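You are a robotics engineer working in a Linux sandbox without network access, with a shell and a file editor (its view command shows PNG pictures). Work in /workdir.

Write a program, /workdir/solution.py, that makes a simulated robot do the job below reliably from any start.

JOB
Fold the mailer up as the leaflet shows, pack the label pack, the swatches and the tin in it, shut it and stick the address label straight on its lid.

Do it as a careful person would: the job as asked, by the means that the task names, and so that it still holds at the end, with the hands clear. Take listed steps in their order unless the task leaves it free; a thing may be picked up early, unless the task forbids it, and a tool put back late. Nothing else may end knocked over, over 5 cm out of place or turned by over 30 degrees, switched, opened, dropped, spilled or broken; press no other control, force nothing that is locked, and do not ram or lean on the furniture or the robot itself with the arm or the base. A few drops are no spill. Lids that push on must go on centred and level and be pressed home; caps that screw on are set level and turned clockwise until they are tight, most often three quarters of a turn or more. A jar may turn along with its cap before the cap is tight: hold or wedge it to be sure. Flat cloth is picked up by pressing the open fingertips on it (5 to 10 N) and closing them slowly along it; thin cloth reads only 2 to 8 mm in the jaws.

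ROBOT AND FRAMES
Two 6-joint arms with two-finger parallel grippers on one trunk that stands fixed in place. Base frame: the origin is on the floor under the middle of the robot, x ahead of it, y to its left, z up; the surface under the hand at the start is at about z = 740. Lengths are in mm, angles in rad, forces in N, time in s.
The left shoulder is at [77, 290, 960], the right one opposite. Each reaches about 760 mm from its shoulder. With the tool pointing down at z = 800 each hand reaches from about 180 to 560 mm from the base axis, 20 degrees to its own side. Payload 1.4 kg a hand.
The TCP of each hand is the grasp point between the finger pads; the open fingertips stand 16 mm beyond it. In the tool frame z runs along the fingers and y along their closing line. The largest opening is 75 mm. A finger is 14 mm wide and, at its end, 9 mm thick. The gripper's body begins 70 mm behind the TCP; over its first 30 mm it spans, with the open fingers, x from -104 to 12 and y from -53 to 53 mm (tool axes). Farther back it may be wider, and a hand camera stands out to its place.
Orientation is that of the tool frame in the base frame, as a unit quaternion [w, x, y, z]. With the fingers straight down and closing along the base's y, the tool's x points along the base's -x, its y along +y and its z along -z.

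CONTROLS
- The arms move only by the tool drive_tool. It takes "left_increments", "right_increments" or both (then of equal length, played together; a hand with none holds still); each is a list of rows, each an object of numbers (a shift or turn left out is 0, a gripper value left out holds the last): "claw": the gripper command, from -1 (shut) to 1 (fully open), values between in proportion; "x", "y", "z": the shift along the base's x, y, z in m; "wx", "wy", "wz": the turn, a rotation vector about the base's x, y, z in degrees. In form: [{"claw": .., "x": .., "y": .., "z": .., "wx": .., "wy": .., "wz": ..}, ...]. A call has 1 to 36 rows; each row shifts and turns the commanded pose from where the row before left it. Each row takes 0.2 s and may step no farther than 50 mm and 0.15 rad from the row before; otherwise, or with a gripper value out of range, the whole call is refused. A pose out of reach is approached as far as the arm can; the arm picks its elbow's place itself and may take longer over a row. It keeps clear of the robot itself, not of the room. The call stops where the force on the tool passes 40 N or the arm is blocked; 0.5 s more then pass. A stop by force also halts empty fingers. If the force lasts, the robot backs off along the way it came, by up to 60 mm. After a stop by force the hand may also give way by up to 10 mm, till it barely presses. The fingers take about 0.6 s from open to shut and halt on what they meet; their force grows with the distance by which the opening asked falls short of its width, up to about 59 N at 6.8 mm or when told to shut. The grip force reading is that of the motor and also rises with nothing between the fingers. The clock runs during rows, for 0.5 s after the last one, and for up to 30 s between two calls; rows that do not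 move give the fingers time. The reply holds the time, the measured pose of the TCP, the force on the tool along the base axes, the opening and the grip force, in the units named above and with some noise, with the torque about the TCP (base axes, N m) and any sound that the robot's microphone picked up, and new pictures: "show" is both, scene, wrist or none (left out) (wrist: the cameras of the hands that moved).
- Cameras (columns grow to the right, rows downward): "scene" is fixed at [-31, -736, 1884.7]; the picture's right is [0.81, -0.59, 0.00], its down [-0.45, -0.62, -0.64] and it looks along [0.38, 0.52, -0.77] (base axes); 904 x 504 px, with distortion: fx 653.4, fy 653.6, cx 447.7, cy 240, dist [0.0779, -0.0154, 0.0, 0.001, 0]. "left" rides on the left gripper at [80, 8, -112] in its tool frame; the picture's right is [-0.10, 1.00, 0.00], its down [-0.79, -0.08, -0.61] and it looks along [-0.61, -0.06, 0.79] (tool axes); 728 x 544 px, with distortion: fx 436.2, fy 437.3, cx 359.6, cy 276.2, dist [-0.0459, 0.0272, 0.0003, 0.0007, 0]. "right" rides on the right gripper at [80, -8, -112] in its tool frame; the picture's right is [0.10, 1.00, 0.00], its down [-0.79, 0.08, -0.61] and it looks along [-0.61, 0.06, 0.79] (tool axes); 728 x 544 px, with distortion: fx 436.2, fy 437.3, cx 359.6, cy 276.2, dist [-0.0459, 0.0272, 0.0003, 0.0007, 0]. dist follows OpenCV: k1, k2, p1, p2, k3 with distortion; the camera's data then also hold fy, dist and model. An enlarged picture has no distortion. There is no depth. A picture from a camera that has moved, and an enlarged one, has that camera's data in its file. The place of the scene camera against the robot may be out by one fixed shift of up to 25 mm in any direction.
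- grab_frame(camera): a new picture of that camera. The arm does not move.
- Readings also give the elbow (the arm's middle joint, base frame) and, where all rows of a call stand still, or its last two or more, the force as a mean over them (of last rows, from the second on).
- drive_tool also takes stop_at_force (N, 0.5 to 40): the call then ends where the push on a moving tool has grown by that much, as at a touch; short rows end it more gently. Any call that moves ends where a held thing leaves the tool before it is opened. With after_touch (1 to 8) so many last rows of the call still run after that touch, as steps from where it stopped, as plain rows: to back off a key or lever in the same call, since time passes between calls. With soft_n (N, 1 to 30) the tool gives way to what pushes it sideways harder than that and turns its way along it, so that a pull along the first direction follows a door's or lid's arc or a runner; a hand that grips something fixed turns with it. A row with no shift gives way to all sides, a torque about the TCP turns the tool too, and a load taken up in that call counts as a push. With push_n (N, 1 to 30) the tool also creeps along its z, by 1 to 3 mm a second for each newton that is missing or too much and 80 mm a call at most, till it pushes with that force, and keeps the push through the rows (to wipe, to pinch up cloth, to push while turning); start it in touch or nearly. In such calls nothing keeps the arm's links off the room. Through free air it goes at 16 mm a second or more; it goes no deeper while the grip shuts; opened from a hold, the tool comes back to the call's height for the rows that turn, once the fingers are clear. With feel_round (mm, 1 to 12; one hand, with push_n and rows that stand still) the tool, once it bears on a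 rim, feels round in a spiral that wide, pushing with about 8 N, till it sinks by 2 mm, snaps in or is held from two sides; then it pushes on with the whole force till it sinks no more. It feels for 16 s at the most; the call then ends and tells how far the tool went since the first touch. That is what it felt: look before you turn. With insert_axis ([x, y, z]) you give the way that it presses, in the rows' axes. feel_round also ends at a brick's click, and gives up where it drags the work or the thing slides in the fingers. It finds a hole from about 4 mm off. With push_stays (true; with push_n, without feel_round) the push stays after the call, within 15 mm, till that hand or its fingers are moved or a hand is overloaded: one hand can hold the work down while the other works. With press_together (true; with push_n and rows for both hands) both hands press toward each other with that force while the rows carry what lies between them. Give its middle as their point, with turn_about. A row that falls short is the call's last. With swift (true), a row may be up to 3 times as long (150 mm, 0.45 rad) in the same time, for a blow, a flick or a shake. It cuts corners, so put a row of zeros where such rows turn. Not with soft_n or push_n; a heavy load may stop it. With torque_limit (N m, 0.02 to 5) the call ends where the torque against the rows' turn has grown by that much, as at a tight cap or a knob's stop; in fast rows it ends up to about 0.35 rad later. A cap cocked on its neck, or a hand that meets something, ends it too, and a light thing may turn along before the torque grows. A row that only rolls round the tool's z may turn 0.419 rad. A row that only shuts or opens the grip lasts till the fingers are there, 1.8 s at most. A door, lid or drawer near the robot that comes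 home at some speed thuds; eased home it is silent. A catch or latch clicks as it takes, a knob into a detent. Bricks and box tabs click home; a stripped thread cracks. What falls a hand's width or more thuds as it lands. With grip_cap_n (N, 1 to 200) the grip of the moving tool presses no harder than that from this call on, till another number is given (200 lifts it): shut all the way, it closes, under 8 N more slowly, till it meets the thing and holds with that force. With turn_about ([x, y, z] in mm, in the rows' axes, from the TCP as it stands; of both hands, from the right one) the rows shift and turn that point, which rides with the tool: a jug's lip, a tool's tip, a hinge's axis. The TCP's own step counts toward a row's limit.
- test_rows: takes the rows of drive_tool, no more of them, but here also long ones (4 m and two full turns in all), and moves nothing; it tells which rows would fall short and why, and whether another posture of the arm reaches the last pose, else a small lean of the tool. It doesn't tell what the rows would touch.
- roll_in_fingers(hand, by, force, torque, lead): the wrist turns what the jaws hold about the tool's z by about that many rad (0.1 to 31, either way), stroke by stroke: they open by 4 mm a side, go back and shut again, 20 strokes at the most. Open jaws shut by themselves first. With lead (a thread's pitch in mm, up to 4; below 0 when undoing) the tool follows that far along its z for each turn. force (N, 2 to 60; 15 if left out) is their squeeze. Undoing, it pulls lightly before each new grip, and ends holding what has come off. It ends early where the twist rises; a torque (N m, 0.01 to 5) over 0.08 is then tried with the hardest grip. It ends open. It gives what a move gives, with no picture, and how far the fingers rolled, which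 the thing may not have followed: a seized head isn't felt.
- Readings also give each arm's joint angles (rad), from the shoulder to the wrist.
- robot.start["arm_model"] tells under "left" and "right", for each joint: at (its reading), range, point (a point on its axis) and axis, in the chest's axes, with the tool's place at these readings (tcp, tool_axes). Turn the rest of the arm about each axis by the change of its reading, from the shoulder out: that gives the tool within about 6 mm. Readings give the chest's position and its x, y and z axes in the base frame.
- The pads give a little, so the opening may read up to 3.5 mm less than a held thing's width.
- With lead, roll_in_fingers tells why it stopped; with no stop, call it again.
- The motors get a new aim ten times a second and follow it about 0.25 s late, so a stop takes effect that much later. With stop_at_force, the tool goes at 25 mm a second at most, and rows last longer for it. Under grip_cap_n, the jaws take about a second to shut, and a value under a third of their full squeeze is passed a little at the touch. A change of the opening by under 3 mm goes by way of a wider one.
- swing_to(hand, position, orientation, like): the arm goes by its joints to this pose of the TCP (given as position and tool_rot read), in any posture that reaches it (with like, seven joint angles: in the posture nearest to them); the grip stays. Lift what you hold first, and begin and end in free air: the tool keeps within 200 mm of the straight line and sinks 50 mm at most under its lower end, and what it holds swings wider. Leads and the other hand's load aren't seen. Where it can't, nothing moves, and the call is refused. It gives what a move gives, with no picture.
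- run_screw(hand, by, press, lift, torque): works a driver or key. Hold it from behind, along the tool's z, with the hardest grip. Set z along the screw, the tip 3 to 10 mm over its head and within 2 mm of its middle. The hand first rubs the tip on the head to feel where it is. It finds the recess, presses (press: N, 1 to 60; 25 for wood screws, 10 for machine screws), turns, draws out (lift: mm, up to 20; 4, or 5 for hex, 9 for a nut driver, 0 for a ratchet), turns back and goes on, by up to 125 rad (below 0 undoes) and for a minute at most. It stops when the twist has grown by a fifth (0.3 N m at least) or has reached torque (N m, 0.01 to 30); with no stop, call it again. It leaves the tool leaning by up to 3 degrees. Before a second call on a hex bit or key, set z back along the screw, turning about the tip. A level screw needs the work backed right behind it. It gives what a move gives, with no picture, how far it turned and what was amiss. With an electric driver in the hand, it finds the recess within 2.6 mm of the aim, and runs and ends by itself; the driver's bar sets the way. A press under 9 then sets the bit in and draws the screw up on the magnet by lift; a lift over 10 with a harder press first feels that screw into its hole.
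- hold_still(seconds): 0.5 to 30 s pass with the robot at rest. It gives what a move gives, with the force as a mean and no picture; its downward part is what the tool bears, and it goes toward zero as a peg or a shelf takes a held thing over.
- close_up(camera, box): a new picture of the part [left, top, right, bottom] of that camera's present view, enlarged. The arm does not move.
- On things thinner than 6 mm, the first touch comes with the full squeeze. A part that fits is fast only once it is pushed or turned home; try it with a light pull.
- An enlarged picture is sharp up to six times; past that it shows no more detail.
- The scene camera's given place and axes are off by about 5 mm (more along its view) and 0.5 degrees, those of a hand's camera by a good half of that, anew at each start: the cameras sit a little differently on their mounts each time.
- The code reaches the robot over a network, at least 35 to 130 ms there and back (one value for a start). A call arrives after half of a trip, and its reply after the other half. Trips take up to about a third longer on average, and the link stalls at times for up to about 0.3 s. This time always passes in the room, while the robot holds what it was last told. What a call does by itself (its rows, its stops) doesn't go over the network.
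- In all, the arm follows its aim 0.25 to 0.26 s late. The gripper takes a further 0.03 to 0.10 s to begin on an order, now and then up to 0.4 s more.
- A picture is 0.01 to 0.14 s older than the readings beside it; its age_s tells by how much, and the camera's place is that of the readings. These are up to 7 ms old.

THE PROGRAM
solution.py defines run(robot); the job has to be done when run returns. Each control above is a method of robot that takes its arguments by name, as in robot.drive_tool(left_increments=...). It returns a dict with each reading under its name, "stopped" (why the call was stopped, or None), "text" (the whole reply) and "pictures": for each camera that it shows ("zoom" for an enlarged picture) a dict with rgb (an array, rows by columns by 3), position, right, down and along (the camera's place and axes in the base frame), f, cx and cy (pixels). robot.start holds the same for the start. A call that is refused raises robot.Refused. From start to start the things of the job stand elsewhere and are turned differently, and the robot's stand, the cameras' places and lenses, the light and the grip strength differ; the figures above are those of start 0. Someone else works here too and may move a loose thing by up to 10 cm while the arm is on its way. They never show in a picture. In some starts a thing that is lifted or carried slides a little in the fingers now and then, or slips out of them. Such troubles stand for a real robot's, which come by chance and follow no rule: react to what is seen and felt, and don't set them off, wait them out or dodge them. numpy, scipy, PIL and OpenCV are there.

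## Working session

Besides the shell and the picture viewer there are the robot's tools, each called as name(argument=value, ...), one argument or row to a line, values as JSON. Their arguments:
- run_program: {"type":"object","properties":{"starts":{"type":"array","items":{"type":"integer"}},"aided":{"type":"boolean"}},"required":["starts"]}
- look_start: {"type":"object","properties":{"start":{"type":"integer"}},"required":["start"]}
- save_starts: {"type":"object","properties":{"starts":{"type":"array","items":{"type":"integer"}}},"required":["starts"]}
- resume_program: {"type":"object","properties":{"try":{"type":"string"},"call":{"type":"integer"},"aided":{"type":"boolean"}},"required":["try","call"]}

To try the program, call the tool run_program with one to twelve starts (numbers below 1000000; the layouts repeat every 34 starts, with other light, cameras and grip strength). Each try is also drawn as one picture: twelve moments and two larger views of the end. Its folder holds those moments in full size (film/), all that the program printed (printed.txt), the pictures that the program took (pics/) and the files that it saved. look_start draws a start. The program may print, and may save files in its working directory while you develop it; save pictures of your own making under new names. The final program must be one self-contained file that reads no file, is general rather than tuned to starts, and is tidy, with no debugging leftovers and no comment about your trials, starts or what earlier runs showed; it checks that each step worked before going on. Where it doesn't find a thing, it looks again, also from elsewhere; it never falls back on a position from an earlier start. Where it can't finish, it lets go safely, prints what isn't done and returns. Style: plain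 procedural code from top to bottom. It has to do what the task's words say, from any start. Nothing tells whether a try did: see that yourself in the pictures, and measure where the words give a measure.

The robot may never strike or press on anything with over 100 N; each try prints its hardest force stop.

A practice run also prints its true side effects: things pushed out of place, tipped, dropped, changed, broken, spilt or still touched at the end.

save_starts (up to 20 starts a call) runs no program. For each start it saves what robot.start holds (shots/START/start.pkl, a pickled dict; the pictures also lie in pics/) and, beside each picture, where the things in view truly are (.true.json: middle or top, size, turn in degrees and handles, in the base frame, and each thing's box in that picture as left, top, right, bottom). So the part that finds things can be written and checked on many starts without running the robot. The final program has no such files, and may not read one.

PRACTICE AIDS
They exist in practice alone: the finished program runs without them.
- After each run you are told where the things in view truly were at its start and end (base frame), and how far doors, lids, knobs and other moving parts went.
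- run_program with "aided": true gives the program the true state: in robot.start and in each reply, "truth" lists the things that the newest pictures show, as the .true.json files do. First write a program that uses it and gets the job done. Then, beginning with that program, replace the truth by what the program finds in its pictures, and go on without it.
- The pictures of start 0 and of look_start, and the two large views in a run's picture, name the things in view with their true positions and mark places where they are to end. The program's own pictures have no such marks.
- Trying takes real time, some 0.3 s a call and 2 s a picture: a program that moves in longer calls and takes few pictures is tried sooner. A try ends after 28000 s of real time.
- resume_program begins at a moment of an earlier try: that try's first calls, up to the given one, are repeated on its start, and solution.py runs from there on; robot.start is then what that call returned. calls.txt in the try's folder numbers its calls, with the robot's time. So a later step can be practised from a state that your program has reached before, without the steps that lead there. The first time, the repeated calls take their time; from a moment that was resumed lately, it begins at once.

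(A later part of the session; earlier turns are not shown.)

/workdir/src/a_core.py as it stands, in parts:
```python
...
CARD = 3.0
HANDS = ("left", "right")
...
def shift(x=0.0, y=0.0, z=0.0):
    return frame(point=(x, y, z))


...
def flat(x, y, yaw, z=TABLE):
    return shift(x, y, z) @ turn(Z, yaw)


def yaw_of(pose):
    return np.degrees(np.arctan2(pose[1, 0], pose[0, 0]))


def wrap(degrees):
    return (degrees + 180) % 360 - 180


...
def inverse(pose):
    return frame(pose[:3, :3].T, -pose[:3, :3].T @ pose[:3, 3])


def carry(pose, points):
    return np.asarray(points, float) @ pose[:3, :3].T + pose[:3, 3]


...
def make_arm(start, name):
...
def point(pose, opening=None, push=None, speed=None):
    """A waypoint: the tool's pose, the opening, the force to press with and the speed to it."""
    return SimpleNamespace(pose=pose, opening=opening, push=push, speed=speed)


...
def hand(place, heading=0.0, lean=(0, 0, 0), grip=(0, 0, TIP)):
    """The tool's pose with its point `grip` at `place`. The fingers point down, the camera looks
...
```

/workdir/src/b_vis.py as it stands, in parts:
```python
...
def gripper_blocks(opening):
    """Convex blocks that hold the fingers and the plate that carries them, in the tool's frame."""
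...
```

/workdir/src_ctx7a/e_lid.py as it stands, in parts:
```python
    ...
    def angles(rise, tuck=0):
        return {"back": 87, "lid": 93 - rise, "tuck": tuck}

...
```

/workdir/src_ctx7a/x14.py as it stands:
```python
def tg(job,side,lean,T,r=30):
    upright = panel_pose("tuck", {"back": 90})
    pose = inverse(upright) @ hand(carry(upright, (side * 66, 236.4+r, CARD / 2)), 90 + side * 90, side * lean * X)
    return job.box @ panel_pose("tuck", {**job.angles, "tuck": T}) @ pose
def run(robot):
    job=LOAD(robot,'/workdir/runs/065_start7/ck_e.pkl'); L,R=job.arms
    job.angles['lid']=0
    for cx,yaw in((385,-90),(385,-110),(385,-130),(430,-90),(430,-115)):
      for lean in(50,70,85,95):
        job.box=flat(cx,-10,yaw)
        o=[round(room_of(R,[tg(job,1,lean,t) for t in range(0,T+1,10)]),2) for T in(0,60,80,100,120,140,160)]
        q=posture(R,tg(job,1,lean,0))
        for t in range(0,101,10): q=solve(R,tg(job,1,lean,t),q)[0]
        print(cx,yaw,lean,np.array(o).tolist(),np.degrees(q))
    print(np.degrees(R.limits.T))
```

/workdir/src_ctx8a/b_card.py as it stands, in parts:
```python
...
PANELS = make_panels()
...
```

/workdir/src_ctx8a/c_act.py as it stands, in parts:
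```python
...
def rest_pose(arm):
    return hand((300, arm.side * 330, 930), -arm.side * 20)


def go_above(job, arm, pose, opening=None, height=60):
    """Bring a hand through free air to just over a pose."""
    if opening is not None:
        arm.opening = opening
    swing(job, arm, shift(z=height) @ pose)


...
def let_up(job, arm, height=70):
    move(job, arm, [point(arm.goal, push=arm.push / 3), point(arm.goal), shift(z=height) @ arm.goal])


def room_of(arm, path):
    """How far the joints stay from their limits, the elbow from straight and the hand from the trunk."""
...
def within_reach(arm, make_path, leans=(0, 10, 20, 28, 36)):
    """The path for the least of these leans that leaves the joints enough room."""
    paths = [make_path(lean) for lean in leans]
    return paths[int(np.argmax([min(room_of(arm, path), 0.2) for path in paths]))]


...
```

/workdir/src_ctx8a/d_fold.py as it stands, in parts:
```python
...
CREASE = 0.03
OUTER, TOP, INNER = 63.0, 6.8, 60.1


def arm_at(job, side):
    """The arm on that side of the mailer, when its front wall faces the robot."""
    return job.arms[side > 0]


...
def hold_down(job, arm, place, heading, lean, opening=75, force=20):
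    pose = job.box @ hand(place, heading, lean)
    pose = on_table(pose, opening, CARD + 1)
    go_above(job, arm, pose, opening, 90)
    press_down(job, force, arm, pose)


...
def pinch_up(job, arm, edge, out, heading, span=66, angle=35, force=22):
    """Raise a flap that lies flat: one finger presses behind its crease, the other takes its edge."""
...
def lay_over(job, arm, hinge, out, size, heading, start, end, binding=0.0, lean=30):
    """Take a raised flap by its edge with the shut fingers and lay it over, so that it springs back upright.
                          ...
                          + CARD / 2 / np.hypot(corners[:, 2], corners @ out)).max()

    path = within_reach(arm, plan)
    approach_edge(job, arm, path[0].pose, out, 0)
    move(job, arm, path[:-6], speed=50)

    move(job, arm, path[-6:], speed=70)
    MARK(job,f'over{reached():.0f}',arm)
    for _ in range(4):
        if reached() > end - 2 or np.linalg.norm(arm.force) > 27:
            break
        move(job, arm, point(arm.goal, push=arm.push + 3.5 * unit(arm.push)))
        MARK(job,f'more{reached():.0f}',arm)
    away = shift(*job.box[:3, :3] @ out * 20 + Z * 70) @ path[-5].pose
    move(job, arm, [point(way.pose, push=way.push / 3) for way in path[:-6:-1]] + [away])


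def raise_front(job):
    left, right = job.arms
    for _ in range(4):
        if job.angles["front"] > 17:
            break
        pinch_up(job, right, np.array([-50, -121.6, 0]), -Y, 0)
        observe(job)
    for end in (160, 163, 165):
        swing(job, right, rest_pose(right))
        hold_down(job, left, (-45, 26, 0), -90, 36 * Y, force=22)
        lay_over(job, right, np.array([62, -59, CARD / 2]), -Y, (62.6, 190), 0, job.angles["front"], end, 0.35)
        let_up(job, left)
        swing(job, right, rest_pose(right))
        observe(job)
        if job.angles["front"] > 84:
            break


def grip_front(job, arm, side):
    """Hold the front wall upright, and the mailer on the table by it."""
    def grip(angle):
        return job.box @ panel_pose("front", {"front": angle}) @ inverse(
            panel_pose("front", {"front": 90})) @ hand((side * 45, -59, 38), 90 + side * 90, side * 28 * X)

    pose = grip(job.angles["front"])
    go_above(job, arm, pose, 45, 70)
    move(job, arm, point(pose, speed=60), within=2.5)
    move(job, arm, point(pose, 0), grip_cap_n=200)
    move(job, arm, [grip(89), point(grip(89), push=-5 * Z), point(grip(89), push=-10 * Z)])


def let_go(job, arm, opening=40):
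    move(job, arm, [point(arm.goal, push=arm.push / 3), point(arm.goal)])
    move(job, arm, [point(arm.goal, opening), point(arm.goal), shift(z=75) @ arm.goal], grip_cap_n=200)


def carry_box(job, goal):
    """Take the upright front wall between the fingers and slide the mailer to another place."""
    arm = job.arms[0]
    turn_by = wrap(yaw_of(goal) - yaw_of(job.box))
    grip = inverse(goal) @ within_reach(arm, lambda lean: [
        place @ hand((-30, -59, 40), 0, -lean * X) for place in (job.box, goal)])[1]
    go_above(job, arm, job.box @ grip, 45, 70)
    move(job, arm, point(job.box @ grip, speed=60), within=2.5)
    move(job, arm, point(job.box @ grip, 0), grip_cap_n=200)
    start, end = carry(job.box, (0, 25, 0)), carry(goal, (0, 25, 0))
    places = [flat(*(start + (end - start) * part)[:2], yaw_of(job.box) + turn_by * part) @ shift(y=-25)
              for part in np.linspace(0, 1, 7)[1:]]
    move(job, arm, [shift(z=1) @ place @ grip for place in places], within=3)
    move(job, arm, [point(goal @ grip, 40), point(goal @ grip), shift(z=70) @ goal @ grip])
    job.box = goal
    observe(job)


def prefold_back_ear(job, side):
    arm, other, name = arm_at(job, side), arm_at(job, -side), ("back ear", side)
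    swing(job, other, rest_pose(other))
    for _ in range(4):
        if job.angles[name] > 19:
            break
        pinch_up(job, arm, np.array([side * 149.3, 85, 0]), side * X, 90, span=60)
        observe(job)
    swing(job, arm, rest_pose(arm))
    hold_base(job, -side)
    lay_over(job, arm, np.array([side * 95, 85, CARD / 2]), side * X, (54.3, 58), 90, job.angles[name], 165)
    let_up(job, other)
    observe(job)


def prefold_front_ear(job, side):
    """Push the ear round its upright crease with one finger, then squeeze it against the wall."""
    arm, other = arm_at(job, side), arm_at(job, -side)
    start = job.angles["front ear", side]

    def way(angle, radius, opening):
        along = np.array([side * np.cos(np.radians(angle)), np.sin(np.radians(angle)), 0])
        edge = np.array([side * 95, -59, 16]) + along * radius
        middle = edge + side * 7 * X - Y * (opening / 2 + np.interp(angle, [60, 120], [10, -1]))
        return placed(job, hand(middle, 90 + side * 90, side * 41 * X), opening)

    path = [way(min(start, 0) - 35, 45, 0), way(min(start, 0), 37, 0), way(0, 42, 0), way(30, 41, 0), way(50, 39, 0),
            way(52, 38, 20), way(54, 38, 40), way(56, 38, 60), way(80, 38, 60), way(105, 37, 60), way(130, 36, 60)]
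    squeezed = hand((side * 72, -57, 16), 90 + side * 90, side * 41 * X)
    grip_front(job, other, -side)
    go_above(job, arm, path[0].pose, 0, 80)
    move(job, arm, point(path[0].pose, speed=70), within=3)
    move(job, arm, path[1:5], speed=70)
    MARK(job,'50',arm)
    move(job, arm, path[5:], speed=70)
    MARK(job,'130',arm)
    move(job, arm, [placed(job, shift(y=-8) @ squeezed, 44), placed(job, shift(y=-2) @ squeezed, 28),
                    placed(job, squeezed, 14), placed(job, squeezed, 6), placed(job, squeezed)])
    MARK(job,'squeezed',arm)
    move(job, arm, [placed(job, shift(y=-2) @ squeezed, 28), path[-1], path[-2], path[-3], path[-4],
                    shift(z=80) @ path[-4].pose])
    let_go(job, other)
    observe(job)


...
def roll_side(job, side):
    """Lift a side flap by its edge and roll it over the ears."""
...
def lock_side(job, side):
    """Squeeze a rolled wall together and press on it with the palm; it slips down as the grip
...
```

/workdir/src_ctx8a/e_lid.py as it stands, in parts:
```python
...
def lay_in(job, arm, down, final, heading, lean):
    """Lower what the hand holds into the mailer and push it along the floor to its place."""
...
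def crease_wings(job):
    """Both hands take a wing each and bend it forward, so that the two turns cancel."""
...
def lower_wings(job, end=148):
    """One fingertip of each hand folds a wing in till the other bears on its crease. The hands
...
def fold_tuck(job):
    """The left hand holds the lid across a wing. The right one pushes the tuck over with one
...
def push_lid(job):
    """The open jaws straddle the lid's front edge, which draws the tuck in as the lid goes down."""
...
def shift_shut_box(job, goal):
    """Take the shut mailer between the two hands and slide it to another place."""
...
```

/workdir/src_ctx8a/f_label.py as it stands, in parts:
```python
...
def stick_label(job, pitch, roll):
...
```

```bash
cd /workdir && cp -r src src_ctx9a && cat tools/dry.py && cat tools/views.py tools/surv.py && cat src/x14.py && ls tools && python3 -c "
import json,glob
for f in glob.glob('shots/4/pics/*scene*.true.json'):
    d=json.load(open(f)); d=d if isinstance(d,list) else d.get('things',d)
    print([t['name'] for t in d])
"
```

```text
"""Kinematic dry run of solution.py: reach, joint limits, table and hand-hand clearance."""
import sys,pickle,json,os,copy,numpy as np
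from scipy.spatial import cKDTree
s=int(sys.argv[1]) if len(sys.argv)>1 else 7
G={'__name__':'sol'};exec(compile(open('/workdir/solution.py').read(),'solution.py','exec'),G);globals().update({k:v for k,v in G.items() if not k.startswith('__')})
st=pickle.load(open(f'/workdir/shots/{s}/start.pkl','rb'))
st['truth']=json.load(open(f'/workdir/shots/{s}/pics/000_scene.true.json'))['things']
def cloud(a,q,w):
    T,ax,pt=chain(a,q);P=[]
    for b in gripper_blocks(w):
        for i in range(len(b)):
            for j in range(i): P.append(np.linspace(b[i],b[j],7))
    P=[np.c_[carry(T,np.vstack(P)),np.zeros(sum(map(len,P)))]]
    def cap(p,q,r): P.append(np.c_[np.linspace(p,q,10),np.full(10,r)])
    cap(carry(T,[-44,0,-110]),carry(T,[-44,0,-175]),30);cap(carry(T,[0,0,-120]),carry(T,[80,0,-120]),8);cap(carry(T,[82,0,-120]),carry(T,[83,0,-120]),20)
    wc=carry(T,[-44,0,-167]);o=unit(np.cross(ax[3],unit(pt[3]-wc)));o*=np.sign(o@(pt[4]-wc))
    cap(wc,wc+o*62,35);cap(wc,pt[3],38);cap(pt[3],pt[2]+Z*40,40);cap(pt[2],pt[1],42)
    return np.vstack(P)
class Mock:
    class Refused(Exception): pass
    def __init__(m):
        m.start=st;m.a={h:make_arm(st,h) for h in HANDS};m.q={h:m.a[h].zero.copy() for h in HANDS};m.c={h:m.a[h].zero.copy() for h in HANDS};m.T={h:m.a[h].tool.copy() for h in HANDS};m.w={h:75. for h in HANDS};m.t=0;m.n=0;m.hist=[]
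    def rep(m,**k):
        r={'stopped':None,'text':'','time':m.t,'pictures':{}}
        for h in HANDS:
            T=chain(m.a[h],m.q[h])[0];x,y,z,w=Rotation.from_matrix(T[:3,:3]).as_quat()
            r.update({h+'_position':list(T[:3,3]),h+'_tool_rot':[w,x,y,z],h+'_joint angles':list(np.insert(m.q[h],2,0)),h+'_width':m.w[h],h+'_wrist_force':[0,0,0],h+'_grasp_force':0,h+'_moment':[0,0,0]})
        r.update(k);return r
    def sync(m):
        job=G.get('DRYJOB')
        if job:
            for a in job.arms: m.q[a.name]=a.joints.copy();m.c[a.name]=a.command.copy();m.T[a.name]=chain(a,a.command)[0];m.w[a.name]=a.opening
            G['DRYJOB']=None
    def swing_to(m,hand,position,orientation): m.sync();m.T[hand]=chain(m.a[hand],m.q[hand])[0];return m.rep()
    def drive_tool(m,**k):
        import traceback;fn='/'.join(f.name for f in traceback.extract_stack() if f.name not in('<module>','run','move','send','g','drive_tool','swing'));m.sync();n=len(k.get('left_increments') or k.get('right_increments'));dm=999;zm=999;lim=''
        for i in range(n):
            for h in HANDS:
                if h+'_increments' in k:
                    r=k[h+'_increments'][i];T=m.T[h];m.T[h]=T=frame(rotation(np.radians([r['wx'],r['wy'],r['wz']]))@T[:3,:3],T[:3,3]+1000*np.array([r['x'],r['y'],r['z']]));m.w[h]=(r['claw']+1)*37.5
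                    m.c[h],e=solve(m.a[h],T,m.c[h]);m.q[h]=np.clip(m.q[h],m.c[h]-FRICTION[1],m.c[h]+FRICTION[0])
                    mg=np.minimum(m.c[h]-m.a[h].limits[:,0],m.a[h].limits[:,1]-m.c[h]);mg[2]=min(m.c[h][2]-0.35,3.05-m.c[h][2])
                    if mg.min()<0.08: lim=f' LIMIT {h} j{mg.argmin()+1} {mg.min():.2f}'
            m.t+=.2
            if i%2==0 or i==n-1:
                A,B=[cloud(m.a[h],m.q[h],m.w[h]) for h in HANDS]
                A2,B2=A[::3],B[::3];D=(np.linalg.norm(A2[:,None,:3]-B2[None,:,:3],axis=2)-A2[:,None,3]-B2[None,:,3]);d=D.min()
                if d<dm: dm=d;ij=np.unravel_index(D.argmin(),D.shape);wh=' '.join(str(np.round(carry(inverse(chain(m.a[h],m.q[h])[0]),C[k,:3])).astype(int)) for h,C,k in zip(HANDS,(A2,B2),ij))
                for h,C in zip(HANDS,(A,B)):
                    body=np.linalg.norm(C[:,:3]-chain(m.a[h],m.q[h])[0][:3,3],axis=1)>50
                    zm=min(zm,(C[body,2]-C[body,3]).min()-740)
                    pl=((C[:,0]-C[:,3]<140)&(C[:,2]-C[:,3]<905)&(C[:,2]+C[:,3]>850))[:-10]
                    if pl.any(): lim+=' PLATE'
        m.t+=.6
        if dm<24 or (zm<8 and 'pinch_up' not in fn) or lim: G['LOG'](f'!! {fn} hands {dm:.0f} {wh if dm<24 else str()} table {zm:.0f}{lim[:30]}')
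        return m.rep()
    def hold_still(m,**k): return m.rep()
    def grab_frame(m,camera): return {'text':'','pictures':{camera:dict(st['pictures'][camera],rgb=st['pictures'][camera]['rgb']*0)}}
    def close_up(m,camera,box): return {'text':'','pictures':{'zoom':dict(st['pictures'][camera],rgb=st['pictures'][camera]['rgb']*0)}}
os.makedirs('/tmp/dry',exist_ok=True);os.chdir('/tmp/dry');os.system('rm -f /tmp/dry/*')
_L=G['LOAD']
def L2(robot,path):
    job=_L(robot,path);G['DRYJOB']=job;robot.a={a.name:a for a in job.arms};robot.sync();return job
G['LOAD']=L2;G['DRY']=True;G['STIFFNESS']=STIFFNESS*1e6
m=Mock()
try: G['run'](m)
finally:
    os.system("grep '!!' log.txt | cut -c1-150 | tail -30; tail -1 log.txt | cut -c1-60");print('time',round(m.t))
"""exec this: loads src, gives load(run) -> (start, job, views)"""
import pickle,glob,sys,time,os,numpy as np
exec(''.join(open(f).read() for f in sorted(glob.glob('/workdir/src/[a-w]_*.py'))))
np.set_printoptions(suppress=True,linewidth=200,precision=1)
def LOG(*a): print(*a)
def MARK(*a): pass
def records(run):
    f=open(f'/workdir/runs/{run}/views.pkl','rb'); out=[]
    try:
        while 1: out.append(pickle.load(f))
    except EOFError: return out
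def mkjob(run):
    st=pickle.load(open(f'/workdir/runs/{run}/start.pkl','rb'))
    return SimpleNamespace(arms=[make_arm(st,n) for n in HANDS],sightings=[],placings=[],clicks=0)
def mkview(job,r,errors=False):
    pic=dict(r['picture'],rgb=cv2.imdecode(r['png'],1))
    for a,s in zip(job.arms,r['arms']):
        a.joints,a.lag,a.width=s['joints'],s['lag'],s['width']; a.aim=a.joints
        if errors: a.error=s['error']
        a.pose=true_pose(a,a.joints,a.lag)
    job.robot=SimpleNamespace(grab_frame=lambda camera:{'pictures':{camera:pic}})
    v=hand_view(job,job.arms[r['name']=='right']); v.rec=r; return v
def sheet(ims,cols,size,path='/workdir/v/a.png'):
    ims=[cv2.resize(i,size,interpolation=cv2.INTER_AREA) for i in ims]; ims+=[ims[0]*0]*(-len(ims)%cols)
    cv2.imwrite(path,np.vstack([np.hstack(ims[i:i+cols]) for i in range(0,len(ims),cols)])[:,:,::-1])
exec(open('/workdir/tools/views.py').read())
ims=[]
for run in sys.argv[1:]:
    t0=time.time(); job=mkjob(run); job.angles={}; Rr=records(run)[:22]; V=[mkview(job,r) for r in Rr]; t1=time.time()
    ok=learn_arms(job,V); T=Rr[-1]['truth']; m=T['mailer']; D=job.box@inverse(flat(*m['centre'][:2],m['yaw']))
    o=f"{run} {ok} n={len(job.sightings)} fit={calibrate(job):.2f} off={job.box[:2,3]-m['centre'][:2]},{yaw_of(D):.1f} t={t1-t0:.0f},{time.time()-t1:.0f}"
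    print('   play',[(a.error[18:]+PLAY)*1e3 for a in job.arms],[a.error[6:9]*1e3 for a in job.arms])
    t1=time.time()
    for n in THINGS:
        p=find_thing(job,V,n)
        if p is None: o+=f' {n[:3]}:NONE'
        elif n in T: q=inverse(D)@p; o+=f" {n[:3]}:{q[:2,3]-T[n]['centre'][:2]},{((yaw_of(q)-T[n]['yaw']+90)%180-90)*(n!='tin'):.0f},d{job.doubt:.1f}"
    table,edge=map_table(job,V); print(o,'edge',edge,f't={time.time()-t1:.0f}')
    P=np.array([[from_above(v,v.picture['rgb'][...,c],STEP) for c in range(3)] for v in V[:8]+V[-2:]]); im=np.nan_to_num(np.nanmedian(P,0)).transpose(1,2,0).astype(np.uint8).copy()
    cv2.drawContours(im,cv2.findContours(table,cv2.RETR_LIST,cv2.CHAIN_APPROX_NONE)[0],-1,(255,0,0),1); im[edge//STEP,::3]=(0,255,0)
    im=im[::-1,::-1].copy(); cv2.putText(im,run[9:],(3,15),0,.5,(255,255,255),2); ims.append(im)
sheet(ims,min(len(ims),3),(525,337))
def observe(job): pass
def run(robot):
    global MARKS
    MARKS=False
    job=RESUME(robot,'/workdir/runs/069_start7/ck_f.pkl',419); L,R=job.arms
    job.box=flat(*eval(os.environ['BOX']))
    swing(job,L,rest_pose(L),R,rest_pose(R))
    job.angles.update({'back':87,'lid':-1,('wing',1):0,('wing',-1):0})
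    for f in (fold_tuck,crease_wings,lambda j:(j.angles.update({('wing',1):35,('wing',-1):35}),lower_wings(j,146)),lambda j:(j.angles.update({'lid':41}),push_lid(j)),lambda j:stick_label(j,34,-1),lambda j:stick_label(j,34,1)):
        try: f(job)
        except Trouble as e: LOG('!! EXC',f.__name__,e); [take_over(job,a) for a in job.arms]
        swing(job,L,rest_pose(L),R,rest_pose(R))
a1.py
a2.py
a3.py
a4.py
a5.py
a6.py
dry.py
geo.py
geo2.py
lay.py
opt.py
outline.py
overview.py
poses.py
reach.py
rec.py
sheet.py
surv.py
top.py
views.py
['mailer', 'label pack', 'mailer inside', 'swatches', 'tin', 'address label', 'mailer right front ear', 'mailer right wall top', 'mailer right inner wall', 'mailer right outer wall', 'mailer right back ear', 'mailer front wall', 'label feeder', 'mailer back wall', 'mailer right lid wing', 'mailer left front ear']
```

```bash
cd /workdir && python3 - <<'E'
import re
p='src/d_fold.py'; s=open(p).read()
a=s.index('def raise_front(job):'); b=s.index('def grip_front')
s=s[:a]+'''def raise_front(job):
    """With the front wall to one side, the hand on that side raises it while the other holds the base."""
    far = np.sign(job.box[0, 0])
    holder, arm = job.arms[::int(far)]
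    for _ in range(5):
        if job.angles["front"] > 17:
            break
        pinch_up(job, arm, np.array([-50 * far, -121.6, 0]), -Y, 90 - 90 * far)
        observe(job, "front")
    for end in (160, 163, 165):
        hold_down(job, holder, (-45 * far, 26, 0), -90, 36 * Y, force=22)
        lay_over(job, arm, np.array([62 * far, -59, CARD / 2]), -Y, (62.6, 190), 90 - 90 * far,
                 job.angles["front"], end, 0.35)
        let_up(job, holder)
        observe(job, "front", ("front ear", -1), ("front ear", 1))
        if job.angles["front"] > 84:
            break


'''+s[b:]
a=s.index('def carry_box(job, goal):'); b=s.index('def prefold_back_ear')
s=s[:a]+'''def course(start, goal, bulge=0.0, count=7):
    """The mailer's poses while it turns about its middle, which goes round by `bulge` toward the robot."""
    first, last = carry(start, MIDDLE), carry(goal, MIDDLE)
    turn_by = wrap(yaw_of(goal) - yaw_of(start))
    return [flat(*(first + (last - first) * part - bulge * np.sin(np.pi * part) * X)[:2],
                 yaw_of(start) + turn_by * part) @ shift(*-MIDDLE) for part in np.linspace(0, 1, count)]


def carry_box(job, goal, bulge=0.0):
    """Take the upright front wall between the fingers and slide the mailer to another place."""
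    side = 1 if job.box[0, 0] < -0.5 else -1
    arm, places = arm_at(job, side), course(job.box, goal, bulge)
    grip = inverse(job.box) @ within_reach(arm, lambda lean: [
        place @ hand((side * 30, -59, 40), 90 + side * 90, side * lean * X) for place in places[::3]])[0]
    go_above(job, arm, job.box @ grip, 45, 70)
    move(job, arm, point(job.box @ grip, speed=60), within=2.5)
    move(job, arm, point(job.box @ grip, 0), grip_cap_n=200)
    move(job, arm, [shift(z=1) @ place @ grip for place in places[1:]], within=3)
    move(job, arm, [point(goal @ grip, 40), point(goal @ grip), shift(z=70) @ goal @ grip])
    job.box = goal
    observe(job)


def prefold_side(job, side):
    for _ in range(4):
        if job.angles["top", side] + job.angles["inner", side] > 17:
            break
        pinch_up(job, arm_at(job, side), np.array([side * 228.2, 0, 0]), side * X, 90, span=66, angle=40)
        observe(job, ("inner", side))


'''+s[b:]
s=s.replace('''    swing(job, other, rest_pose(other))
    for _ in range(4):
        if job.angles[name] > 19:''','''    for _ in range(4):
        if job.angles[name] > 19:''').replace('''span=60)
        observe(job)
    swing(job, arm, rest_pose(arm))
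''','''span=60)
        observe(job, name)
''').replace('''    let_up(job, other)
    observe(job)
''','''    let_up(job, other)
    observe(job, name, "back")
''').replace('''    let_go(job, other)
    observe(job)
''','''    let_go(job, other)
    observe(job, ("front ear", side))
''').replace("OUTER, TOP, INNER = 63.0, 6.8, 60.1\n","OUTER, TOP, INNER = 63.0, 6.8, 60.1\nMIDDLE = 25 * Y\n")
open(p,'w').write(s)
E
cat > tools/feas.py <<'E'
exec(open('/workdir/tools/views.py').read())
st=pickle.load(open('/workdir/shots/7/start.pkl','rb'))
REC=[]
def move(job,*pairs,**k):
    for arm,path in zip(pairs[0::2],pairs[1::2]):
        for w in (path if isinstance(path,list) else [path]):
            p=getattr(w,'pose',w); o=getattr(w,'opening',None)
            if o is not None: arm.opening=o
            if not np.allclose(p,arm.goal): REC.append((arm,p,arm.opening))
            arm.goal=arm.pose=p; arm.width=arm.opening
swing=move
def observe(job,*names,**k):
    for n in names: job.angles[n]=90 if job.angles[n]>17 else 0 if n=='back' else 22
def LAB(job): pass
def fresh(box):
    job=SimpleNamespace(arms=[make_arm(st,n) for n in HANDS],clicks=1,box=flat(*box),angles={k:0. for k in PANELS})
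    for a in job.arms: a.goal=a.pose=rest_pose(a); a.force=np.array([30,0,0]); a.width=75
    return job
def room(box,f,angles={}):
    job=fresh(box); job.angles.update(angles); REC.clear(); f(job); r=9
    for a in job.arms:
        P=[p for b,p,o in REC if b is a]
        if P: r=min(r,room_of(a,P))
    return r
E
cat > /tmp/f1.py <<'E'
exec(open('/workdir/tools/feas.py').read())
print('pose1 rows cx, cols cy')
cys=(-110,-80,-50,-20,10,40,70)
for cx in (370,400,420,440,460):
    print(cx,' '.join(f'{room((cx,cy,0),raise_front):5.2f}' for cy in cys))
E
time python3 /tmp/f1.py
cat > /tmp/f2.py <<'E'
exec(open('/workdir/tools/feas.py').read())
def side(j,s): j.angles['inner',s]=22; roll_side(j,s); j.clicks=1; lock_side(j,s)
S={'p':lambda j:[prefold_side(j,s) for s in(1,-1)],'b':lambda j:[prefold_back_ear(j,s) for s in(1,-1)],
 'f':lambda j:(j.angles.update({'front':88}),[prefold_front_ear(j,s) for s in(1,-1)]),'B':raise_back,'r':lambda j:[side(j,s) for s in(1,-1)]}
for yaw in eval(sys.argv[1]):
  print('yaw',yaw)
  for cx in (365,390,415):
    o=''
    for cy in (-70,-25,20,60,100):
        r={k:room((cx,cy,yaw),f) for k,f in S.items()}; k=min(r,key=r.get); o+=f' {r[k]:5.2f}{k}'
    print(cx,o,flush=True)
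E
(python3 /tmp/f2.py "(-110,-100)" > /tmp/o1 &  python3 /tmp/f2.py "(-90,-80)" > /tmp/o2; wait); cat /tmp/o1 /tmp/o2
```

```text
pose1 rows cx, cols cy
370  0.43  0.36  0.28  0.20  0.26  0.21  0.20
400  0.39  0.32  0.23  0.33  0.23  0.31  0.33
420  0.36  0.28  0.19  0.30  0.19  0.28  0.34
440  0.32  0.24  0.32  0.27  0.39  0.27  0.33
460  0.08  0.08  0.34  0.23  0.37  0.23  0.31
yaw -110
365   0.04f  0.08f  0.08f  0.02f -0.98f
390   0.14f  0.09b  0.17b  0.02f -0.95f
415   0.03B  0.23b  0.17f  0.02f -4.41b
yaw -100
365   0.22f  0.20b  0.18p  0.20p  0.07f
390   0.26b  0.21p  0.15b  0.18b  0.08f
415   0.19b  0.19p  0.25p  0.26f -0.05b
yaw -90
365   0.26p  0.21p  0.22p  0.30p  0.21b
390   0.22p  0.31p  0.17p  0.26p  0.27b
415   0.31B  0.21B  0.23p  0.21p  0.11b
yaw -80
365   0.17p  0.16p  0.19b  0.21f  0.19b
390   0.17b  0.16b  0.23p  0.21B  0.20p
415   0.19b  0.24p  0.18p  0.24b  0.22b
real	0m8.306s
user	0m8.234s
sys	0m0.192s
```

```bash
cd /workdir && cat > /tmp/f3.py <<'E'
exec(open('/workdir/tools/feas.py').read())
def side(j,s): j.angles['inner',s]=22; roll_side(j,s); j.clicks=1; lock_side(j,s)
S={'p':lambda j:[prefold_side(j,s) for s in(1,)],'b':lambda j:[prefold_back_ear(j,s) for s in(1,)],
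 'f':lambda j:(j.angles.update({'front':88}),[prefold_front_ear(j,s) for s in(1,)]),'B':raise_back,'r':lambda j:[side(j,s) for s in(1,)],'F':raise_front,
 'shift':lambda j:shift_shut_box(j,j.box),'stick':lambda j:stick_label(j,28,-1),'wings':lambda j:(j.angles.update({'back':87,('wing',1):35,('wing',-1):35}),lower_wings(j,146))}
def cloud(p,o):
    P=[np.linspace(b[i],b[j],9) for b in gripper_blocks(o) for i in range(len(b)) for j in range(i)]
    ball=np.vstack([np.eye(3),-np.eye(3)])
    P+=[ball*24+(82,0,-120),ball*32+(-44,0,-110),ball*40+(-44,0,-170)]
    return carry(p,np.vstack(P))
for k,f in S.items():
    box=(400,-40,0) if k=='F' else (390,-25,-90); room(box,f)
    P=np.vstack([carry(inverse(flat(*box)),cloud(p,o)) for a,p,o in REC]); o=k
    for h in (24,85,270):
        Q=P[P[:,2]<h]
        if len(Q): i=Q[:,0]>Q[:,0].max()-25; o+=f' | <{h}: u{Q[:,0].min():.0f}..{Q[:,0].max():.0f} v{Q[:,1].min():.0f}..{Q[:,1].max():.0f} (far v{Q[i,1].min():.0f}..{Q[i,1].max():.0f})'
    print(o)
import json
for s in range(34):
    T={}
    for f in glob.glob(f'/workdir/shots/{s}/pics/*.true.json'):
        T.update({t['name']:t for t in json.load(open(f))['things']})
    g=lambda n:('%d,%d'%tuple(T[n]['centre'][:2])+(',%d'%T[n]['yaw'] if n in('mailer','label feeder') else '')) if n in T else '-'
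    print(s,'M',g('mailer'),'P',g('label pack'),'S',g('swatches'),'T',g('tin'),'F',g('label feeder'),end=' | ' if s%2==0 else '\n')
print([t['size'] for n,t in T.items() if n=='label feeder'], set(T))
E
python3 /tmp/f3.py
```

```text
p | <24: u152..241 v-7..30 (far v-7..26) | <85: u93..260 v-10..104 (far v-10..104) | <270: u50..261 v-106..104 (far v-10..104)
b | <24: u-71..175 v-4..111 (far v70..111) | <85: u-214..252 v-39..189 (far v75..189) | <270: u-214..286 v-61..189 (far v129..129)
f | <24: u67..158 v-103..-19 (far v-103..-31) | <85: u-79..313 v-142..8 (far v-119..-24) | <270: u-202..313 v-142..8 (far v-119..-24)
B | <85: u-142..131 v-140..137 (far v-103..106) | <270: u-403..353 v-140..186 (far v-91..-16)
r | <24: u79..253 v-136..41 (far v10..41) | <85: u44..324 v-146..111 (far v-7..111) | <270: u39..353 v-146..111 (far v25..106)
F | <24: u-90..88 v-145..46 (far v-145..-6) | <85: u-106..166 v-222..192 (far v-222..-33) | <270: u-156..166 v-256..192 (far v-222..-3)
shift | <85: u-185..185 v-19..51 (far v-19..-19) | <270: u-214..214 v-124..94 (far v-23..93)
stick | <85: u-1..124 v-183..52 (far v-183..-107) | <270: u-142..124 v-267..96 (far v-231..-48)
wings | <85: u-263..263 v-52..4 (far v-52..-23) | <270: u-340..340 v-125..153 (far v47..93)
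0 M 450,24,167 P 448,242 S 414,346 T 407,-391 F - | 1 M 365,-107,-114 P 576,150 S 352,240 T 427,-458 F -
2 M 387,-35,-2 P 337,428 S 264,316 T 347,-352 F - | 3 M 464,-72,20 P 337,272 S 443,329 T 315,-261 F -
4 M 426,74,145 P 492,424 S 351,368 T 315,-333 F 503,-294,-66 | 5 M 421,36,-116 P 383,343 S 301,245 T 461,-504 F -
6 M 507,55,142 P 387,394 S 638,220 T 346,-280 F - | 7 M 362,-96,-94 P 389,230 S - T - F -
8 M 421,-64,-151 P 375,299 S 365,408 T 386,-478 F - | 9 M 429,29,113 P 491,328 S 392,389 T 267,-252 F -
10 M 293,-72,-99 P 514,242 S 457,159 T 560,-284 F 536,-440,-80 | 11 M 441,-57,-83 P 423,314 S 578,320 T 422,-369 F -
12 M 469,-168,42 P 487,153 S 380,249 T 466,-524 F - | 13 M 475,42,99 P 368,338 S 490,406 T 364,-236 F -
14 M 562,-14,98 P 472,346 S 386,224 T 358,-366 F - | 15 M 349,-44,-92 P 494,234 S 361,282 T 700,-181 F -
16 M 443,-51,-108 P 632,241 S 427,273 T 677,-335 F 475,-409,-73 | 17 M 459,16,55 P 425,398 S 306,317 T 406,-273 F -
18 M 423,-50,-121 P 478,413 S 375,251 T 310,-325 F - | 19 M 430,-187,26 P 551,298 S 470,269 T 305,-352 F 430,-509,-119
20 M 418,111,-90 P 442,464 S 354,425 T 679,-48 F 524,-290,-104 | 21 M 453,-36,-27 P 420,344 S 306,323 T 442,-384 F -
22 M 446,-28,153 P 492,183 S 419,288 T 391,-359 F - | 23 M 379,-79,-129 P 464,377 S 354,178 T 413,-434 F -
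24 M 404,-56,-75 P 346,363 S 390,259 T 315,-488 F - | 25 M 468,-81,-71 P 528,247 S 633,225 T 465,-340 F -
26 M 348,82,-118 P 424,370 S 270,390 T 368,-191 F - | 27 M 467,-5,-88 P 401,305 S 504,362 T 632,-188 F 591,-378,-116
28 M 401,-89,121 P 575,260 S 338,278 T 315,-385 F - | 29 M 390,92,-132 P 446,369 S 339,490 T 339,-369 F 524,-327,-83
30 M 466,-32,9 P 253,518 S 242,392 T 322,-301 F - | 31 M 447,16,-113 P 413,368 S 533,317 T 403,-300 F -
32 M 471,-3,-116 P 599,311 S 462,362 T 414,-322 F - | 33 M 515,-77,156 P 358,139 S 410,262 T 281,-281 F -
[] {'mailer inside', 'label pack', 'mailer left lid wing', 'mailer right back ear', 'mailer back wall', 'mailer right lid wing', 'mailer right outer wall', 'address label', 'mailer right front ear', 'mailer lid', 'swatches', 'mailer tuck flap', 'mailer right wall top', 'mailer', 'tin', 'mailer right inner wall'}
```

```bash
cd /workdir && cat > /tmp/f4.py <<'E'
exec(open('/workdir/tools/feas.py').read())
def lay(j,k,*a):
    arm=j.arms[k]; arm.goal=hand((350,arm.side*330,800),0); lay_in(j,arm,*a)
if sys.argv[1]=='3':
  S={'t':lambda j:(j.angles.update({'back':87,'lid':-1}),fold_tuck(j)),'c':lambda j:(j.angles.update({'back':87,'lid':-1}),crease_wings(j)),
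  'w':lambda j:(j.angles.update({'back':87,('wing',1):35,('wing',-1):35}),lower_wings(j,146)),'p':lambda j:(j.angles.update({'back':87,'lid':50}),push_lid(j)),
  'l':lambda j:(lay(j,0,-40,-42,90,26),lay(j,0,22,0,90,26),lay(j,1,52,52,180,0))}
  A=((-94,-90,-86),(380,395,410,420),(-40,-20,0,20,40))
else:
  S={'s':lambda j:stick_label(j,28,-1),'h':lambda j:shift_shut_box(j,j.box)} if sys.argv[1]=='4' else {'s':lambda j:stick_label(j,28,1),'h':lambda j:shift_shut_box(j,j.box)}
  A=((-80,-70,-60,-50) if sys.argv[1]=='4' else (-110,-100,-90,-80),(420,440,460),(-60,-30,0,30,60))
for yaw in A[0]:
  o=[]
  for cx in A[1]:
    o.append(f'{cx}:')
    for cy in A[2]:
        r={k:room((cx,cy,yaw),f) for k,f in S.items()}; k=min(r,key=r.get); o[-1]+=f'{max(r[k],-.99):5.2f}{k}'
  print('yaw',yaw,' '.join(o),flush=True)
E
(python3 /tmp/f4.py 3 > /tmp/o1 &  (python3 /tmp/f4.py 4;python3 /tmp/f4.py 5) > /tmp/o2; wait); cat /tmp/o1 /tmp/o2
```

```text
yaw -94 380: 0.21w 0.15w 0.09w 0.03w-0.79w 395: 0.14w 0.09w 0.03w-0.80w-0.99w 410: 0.06w 0.00w-0.88w-0.99w-0.99w 420:-0.76w-0.94w-0.99w-0.99w-0.99w
yaw -90 380: 0.11w 0.17w 0.22l 0.17w 0.11w 395: 0.06w 0.12w 0.19w 0.12w 0.06w 410: 0.00w 0.06w 0.13w 0.06w-0.02t 420:-0.86w 0.02w 0.08w-0.04t-0.86w
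yaw -86 380:-0.79w 0.03w 0.09w 0.15l 0.15l 395:-0.99w-0.80w 0.03w 0.09w 0.03t 410:-0.99w-0.99w-0.88w-0.07t-0.40t 420:-0.99w-0.99w-0.99w-0.94w-0.99t
yaw -80 420: 0.14s 0.13s 0.07s 0.02s-0.75s 440: 0.20s 0.17s 0.12s 0.07s 0.02s 460:-0.09s 0.17s 0.15s 0.11s 0.06s
yaw -70 420: 0.11s 0.18s 0.26s 0.24s 0.19s 440: 0.18s 0.25s 0.31s 0.27s 0.23s 460: 0.19s 0.31s 0.28h 0.19h 0.05h
yaw -60 420: 0.16s 0.20s 0.26s 0.23h 0.09h 440: 0.23s 0.19h 0.10h-0.06h-0.73h 460:-0.04h-0.17h-0.86h-0.93h-0.89h
yaw -50 420: 0.11h 0.01h-0.19h-0.99h-0.99h 440:-0.99h-0.99h-0.99h-0.89h-0.97h 460:-0.99h-0.92h-0.95h-0.99h-0.99h
yaw -110 420:-0.99s-0.12s 0.16s 0.30s 0.30s 440:-0.99s-0.99s-0.21s 0.09s 0.25s 460:-0.99s-0.99s-0.99s-0.76s-0.04s
yaw -100 420:-0.10s 0.18s 0.23s 0.23s 0.23s 440:-0.99s-0.13s 0.14s 0.30s 0.36s 460:-0.99s-0.99s-0.28s 0.05s 0.21s
yaw -90 420: 0.18s 0.18s 0.18s 0.18s 0.18s 440:-0.09s 0.18s 0.31s 0.31s 0.31s 460:-0.99s-0.14s 0.13s 0.28s 0.39s
yaw -80 420: 0.17s 0.17s 0.17s 0.17s 0.17s 440: 0.20s 0.31s 0.31s 0.31s 0.31s 460:-0.09s 0.17s 0.34s 0.44s 0.44s
```

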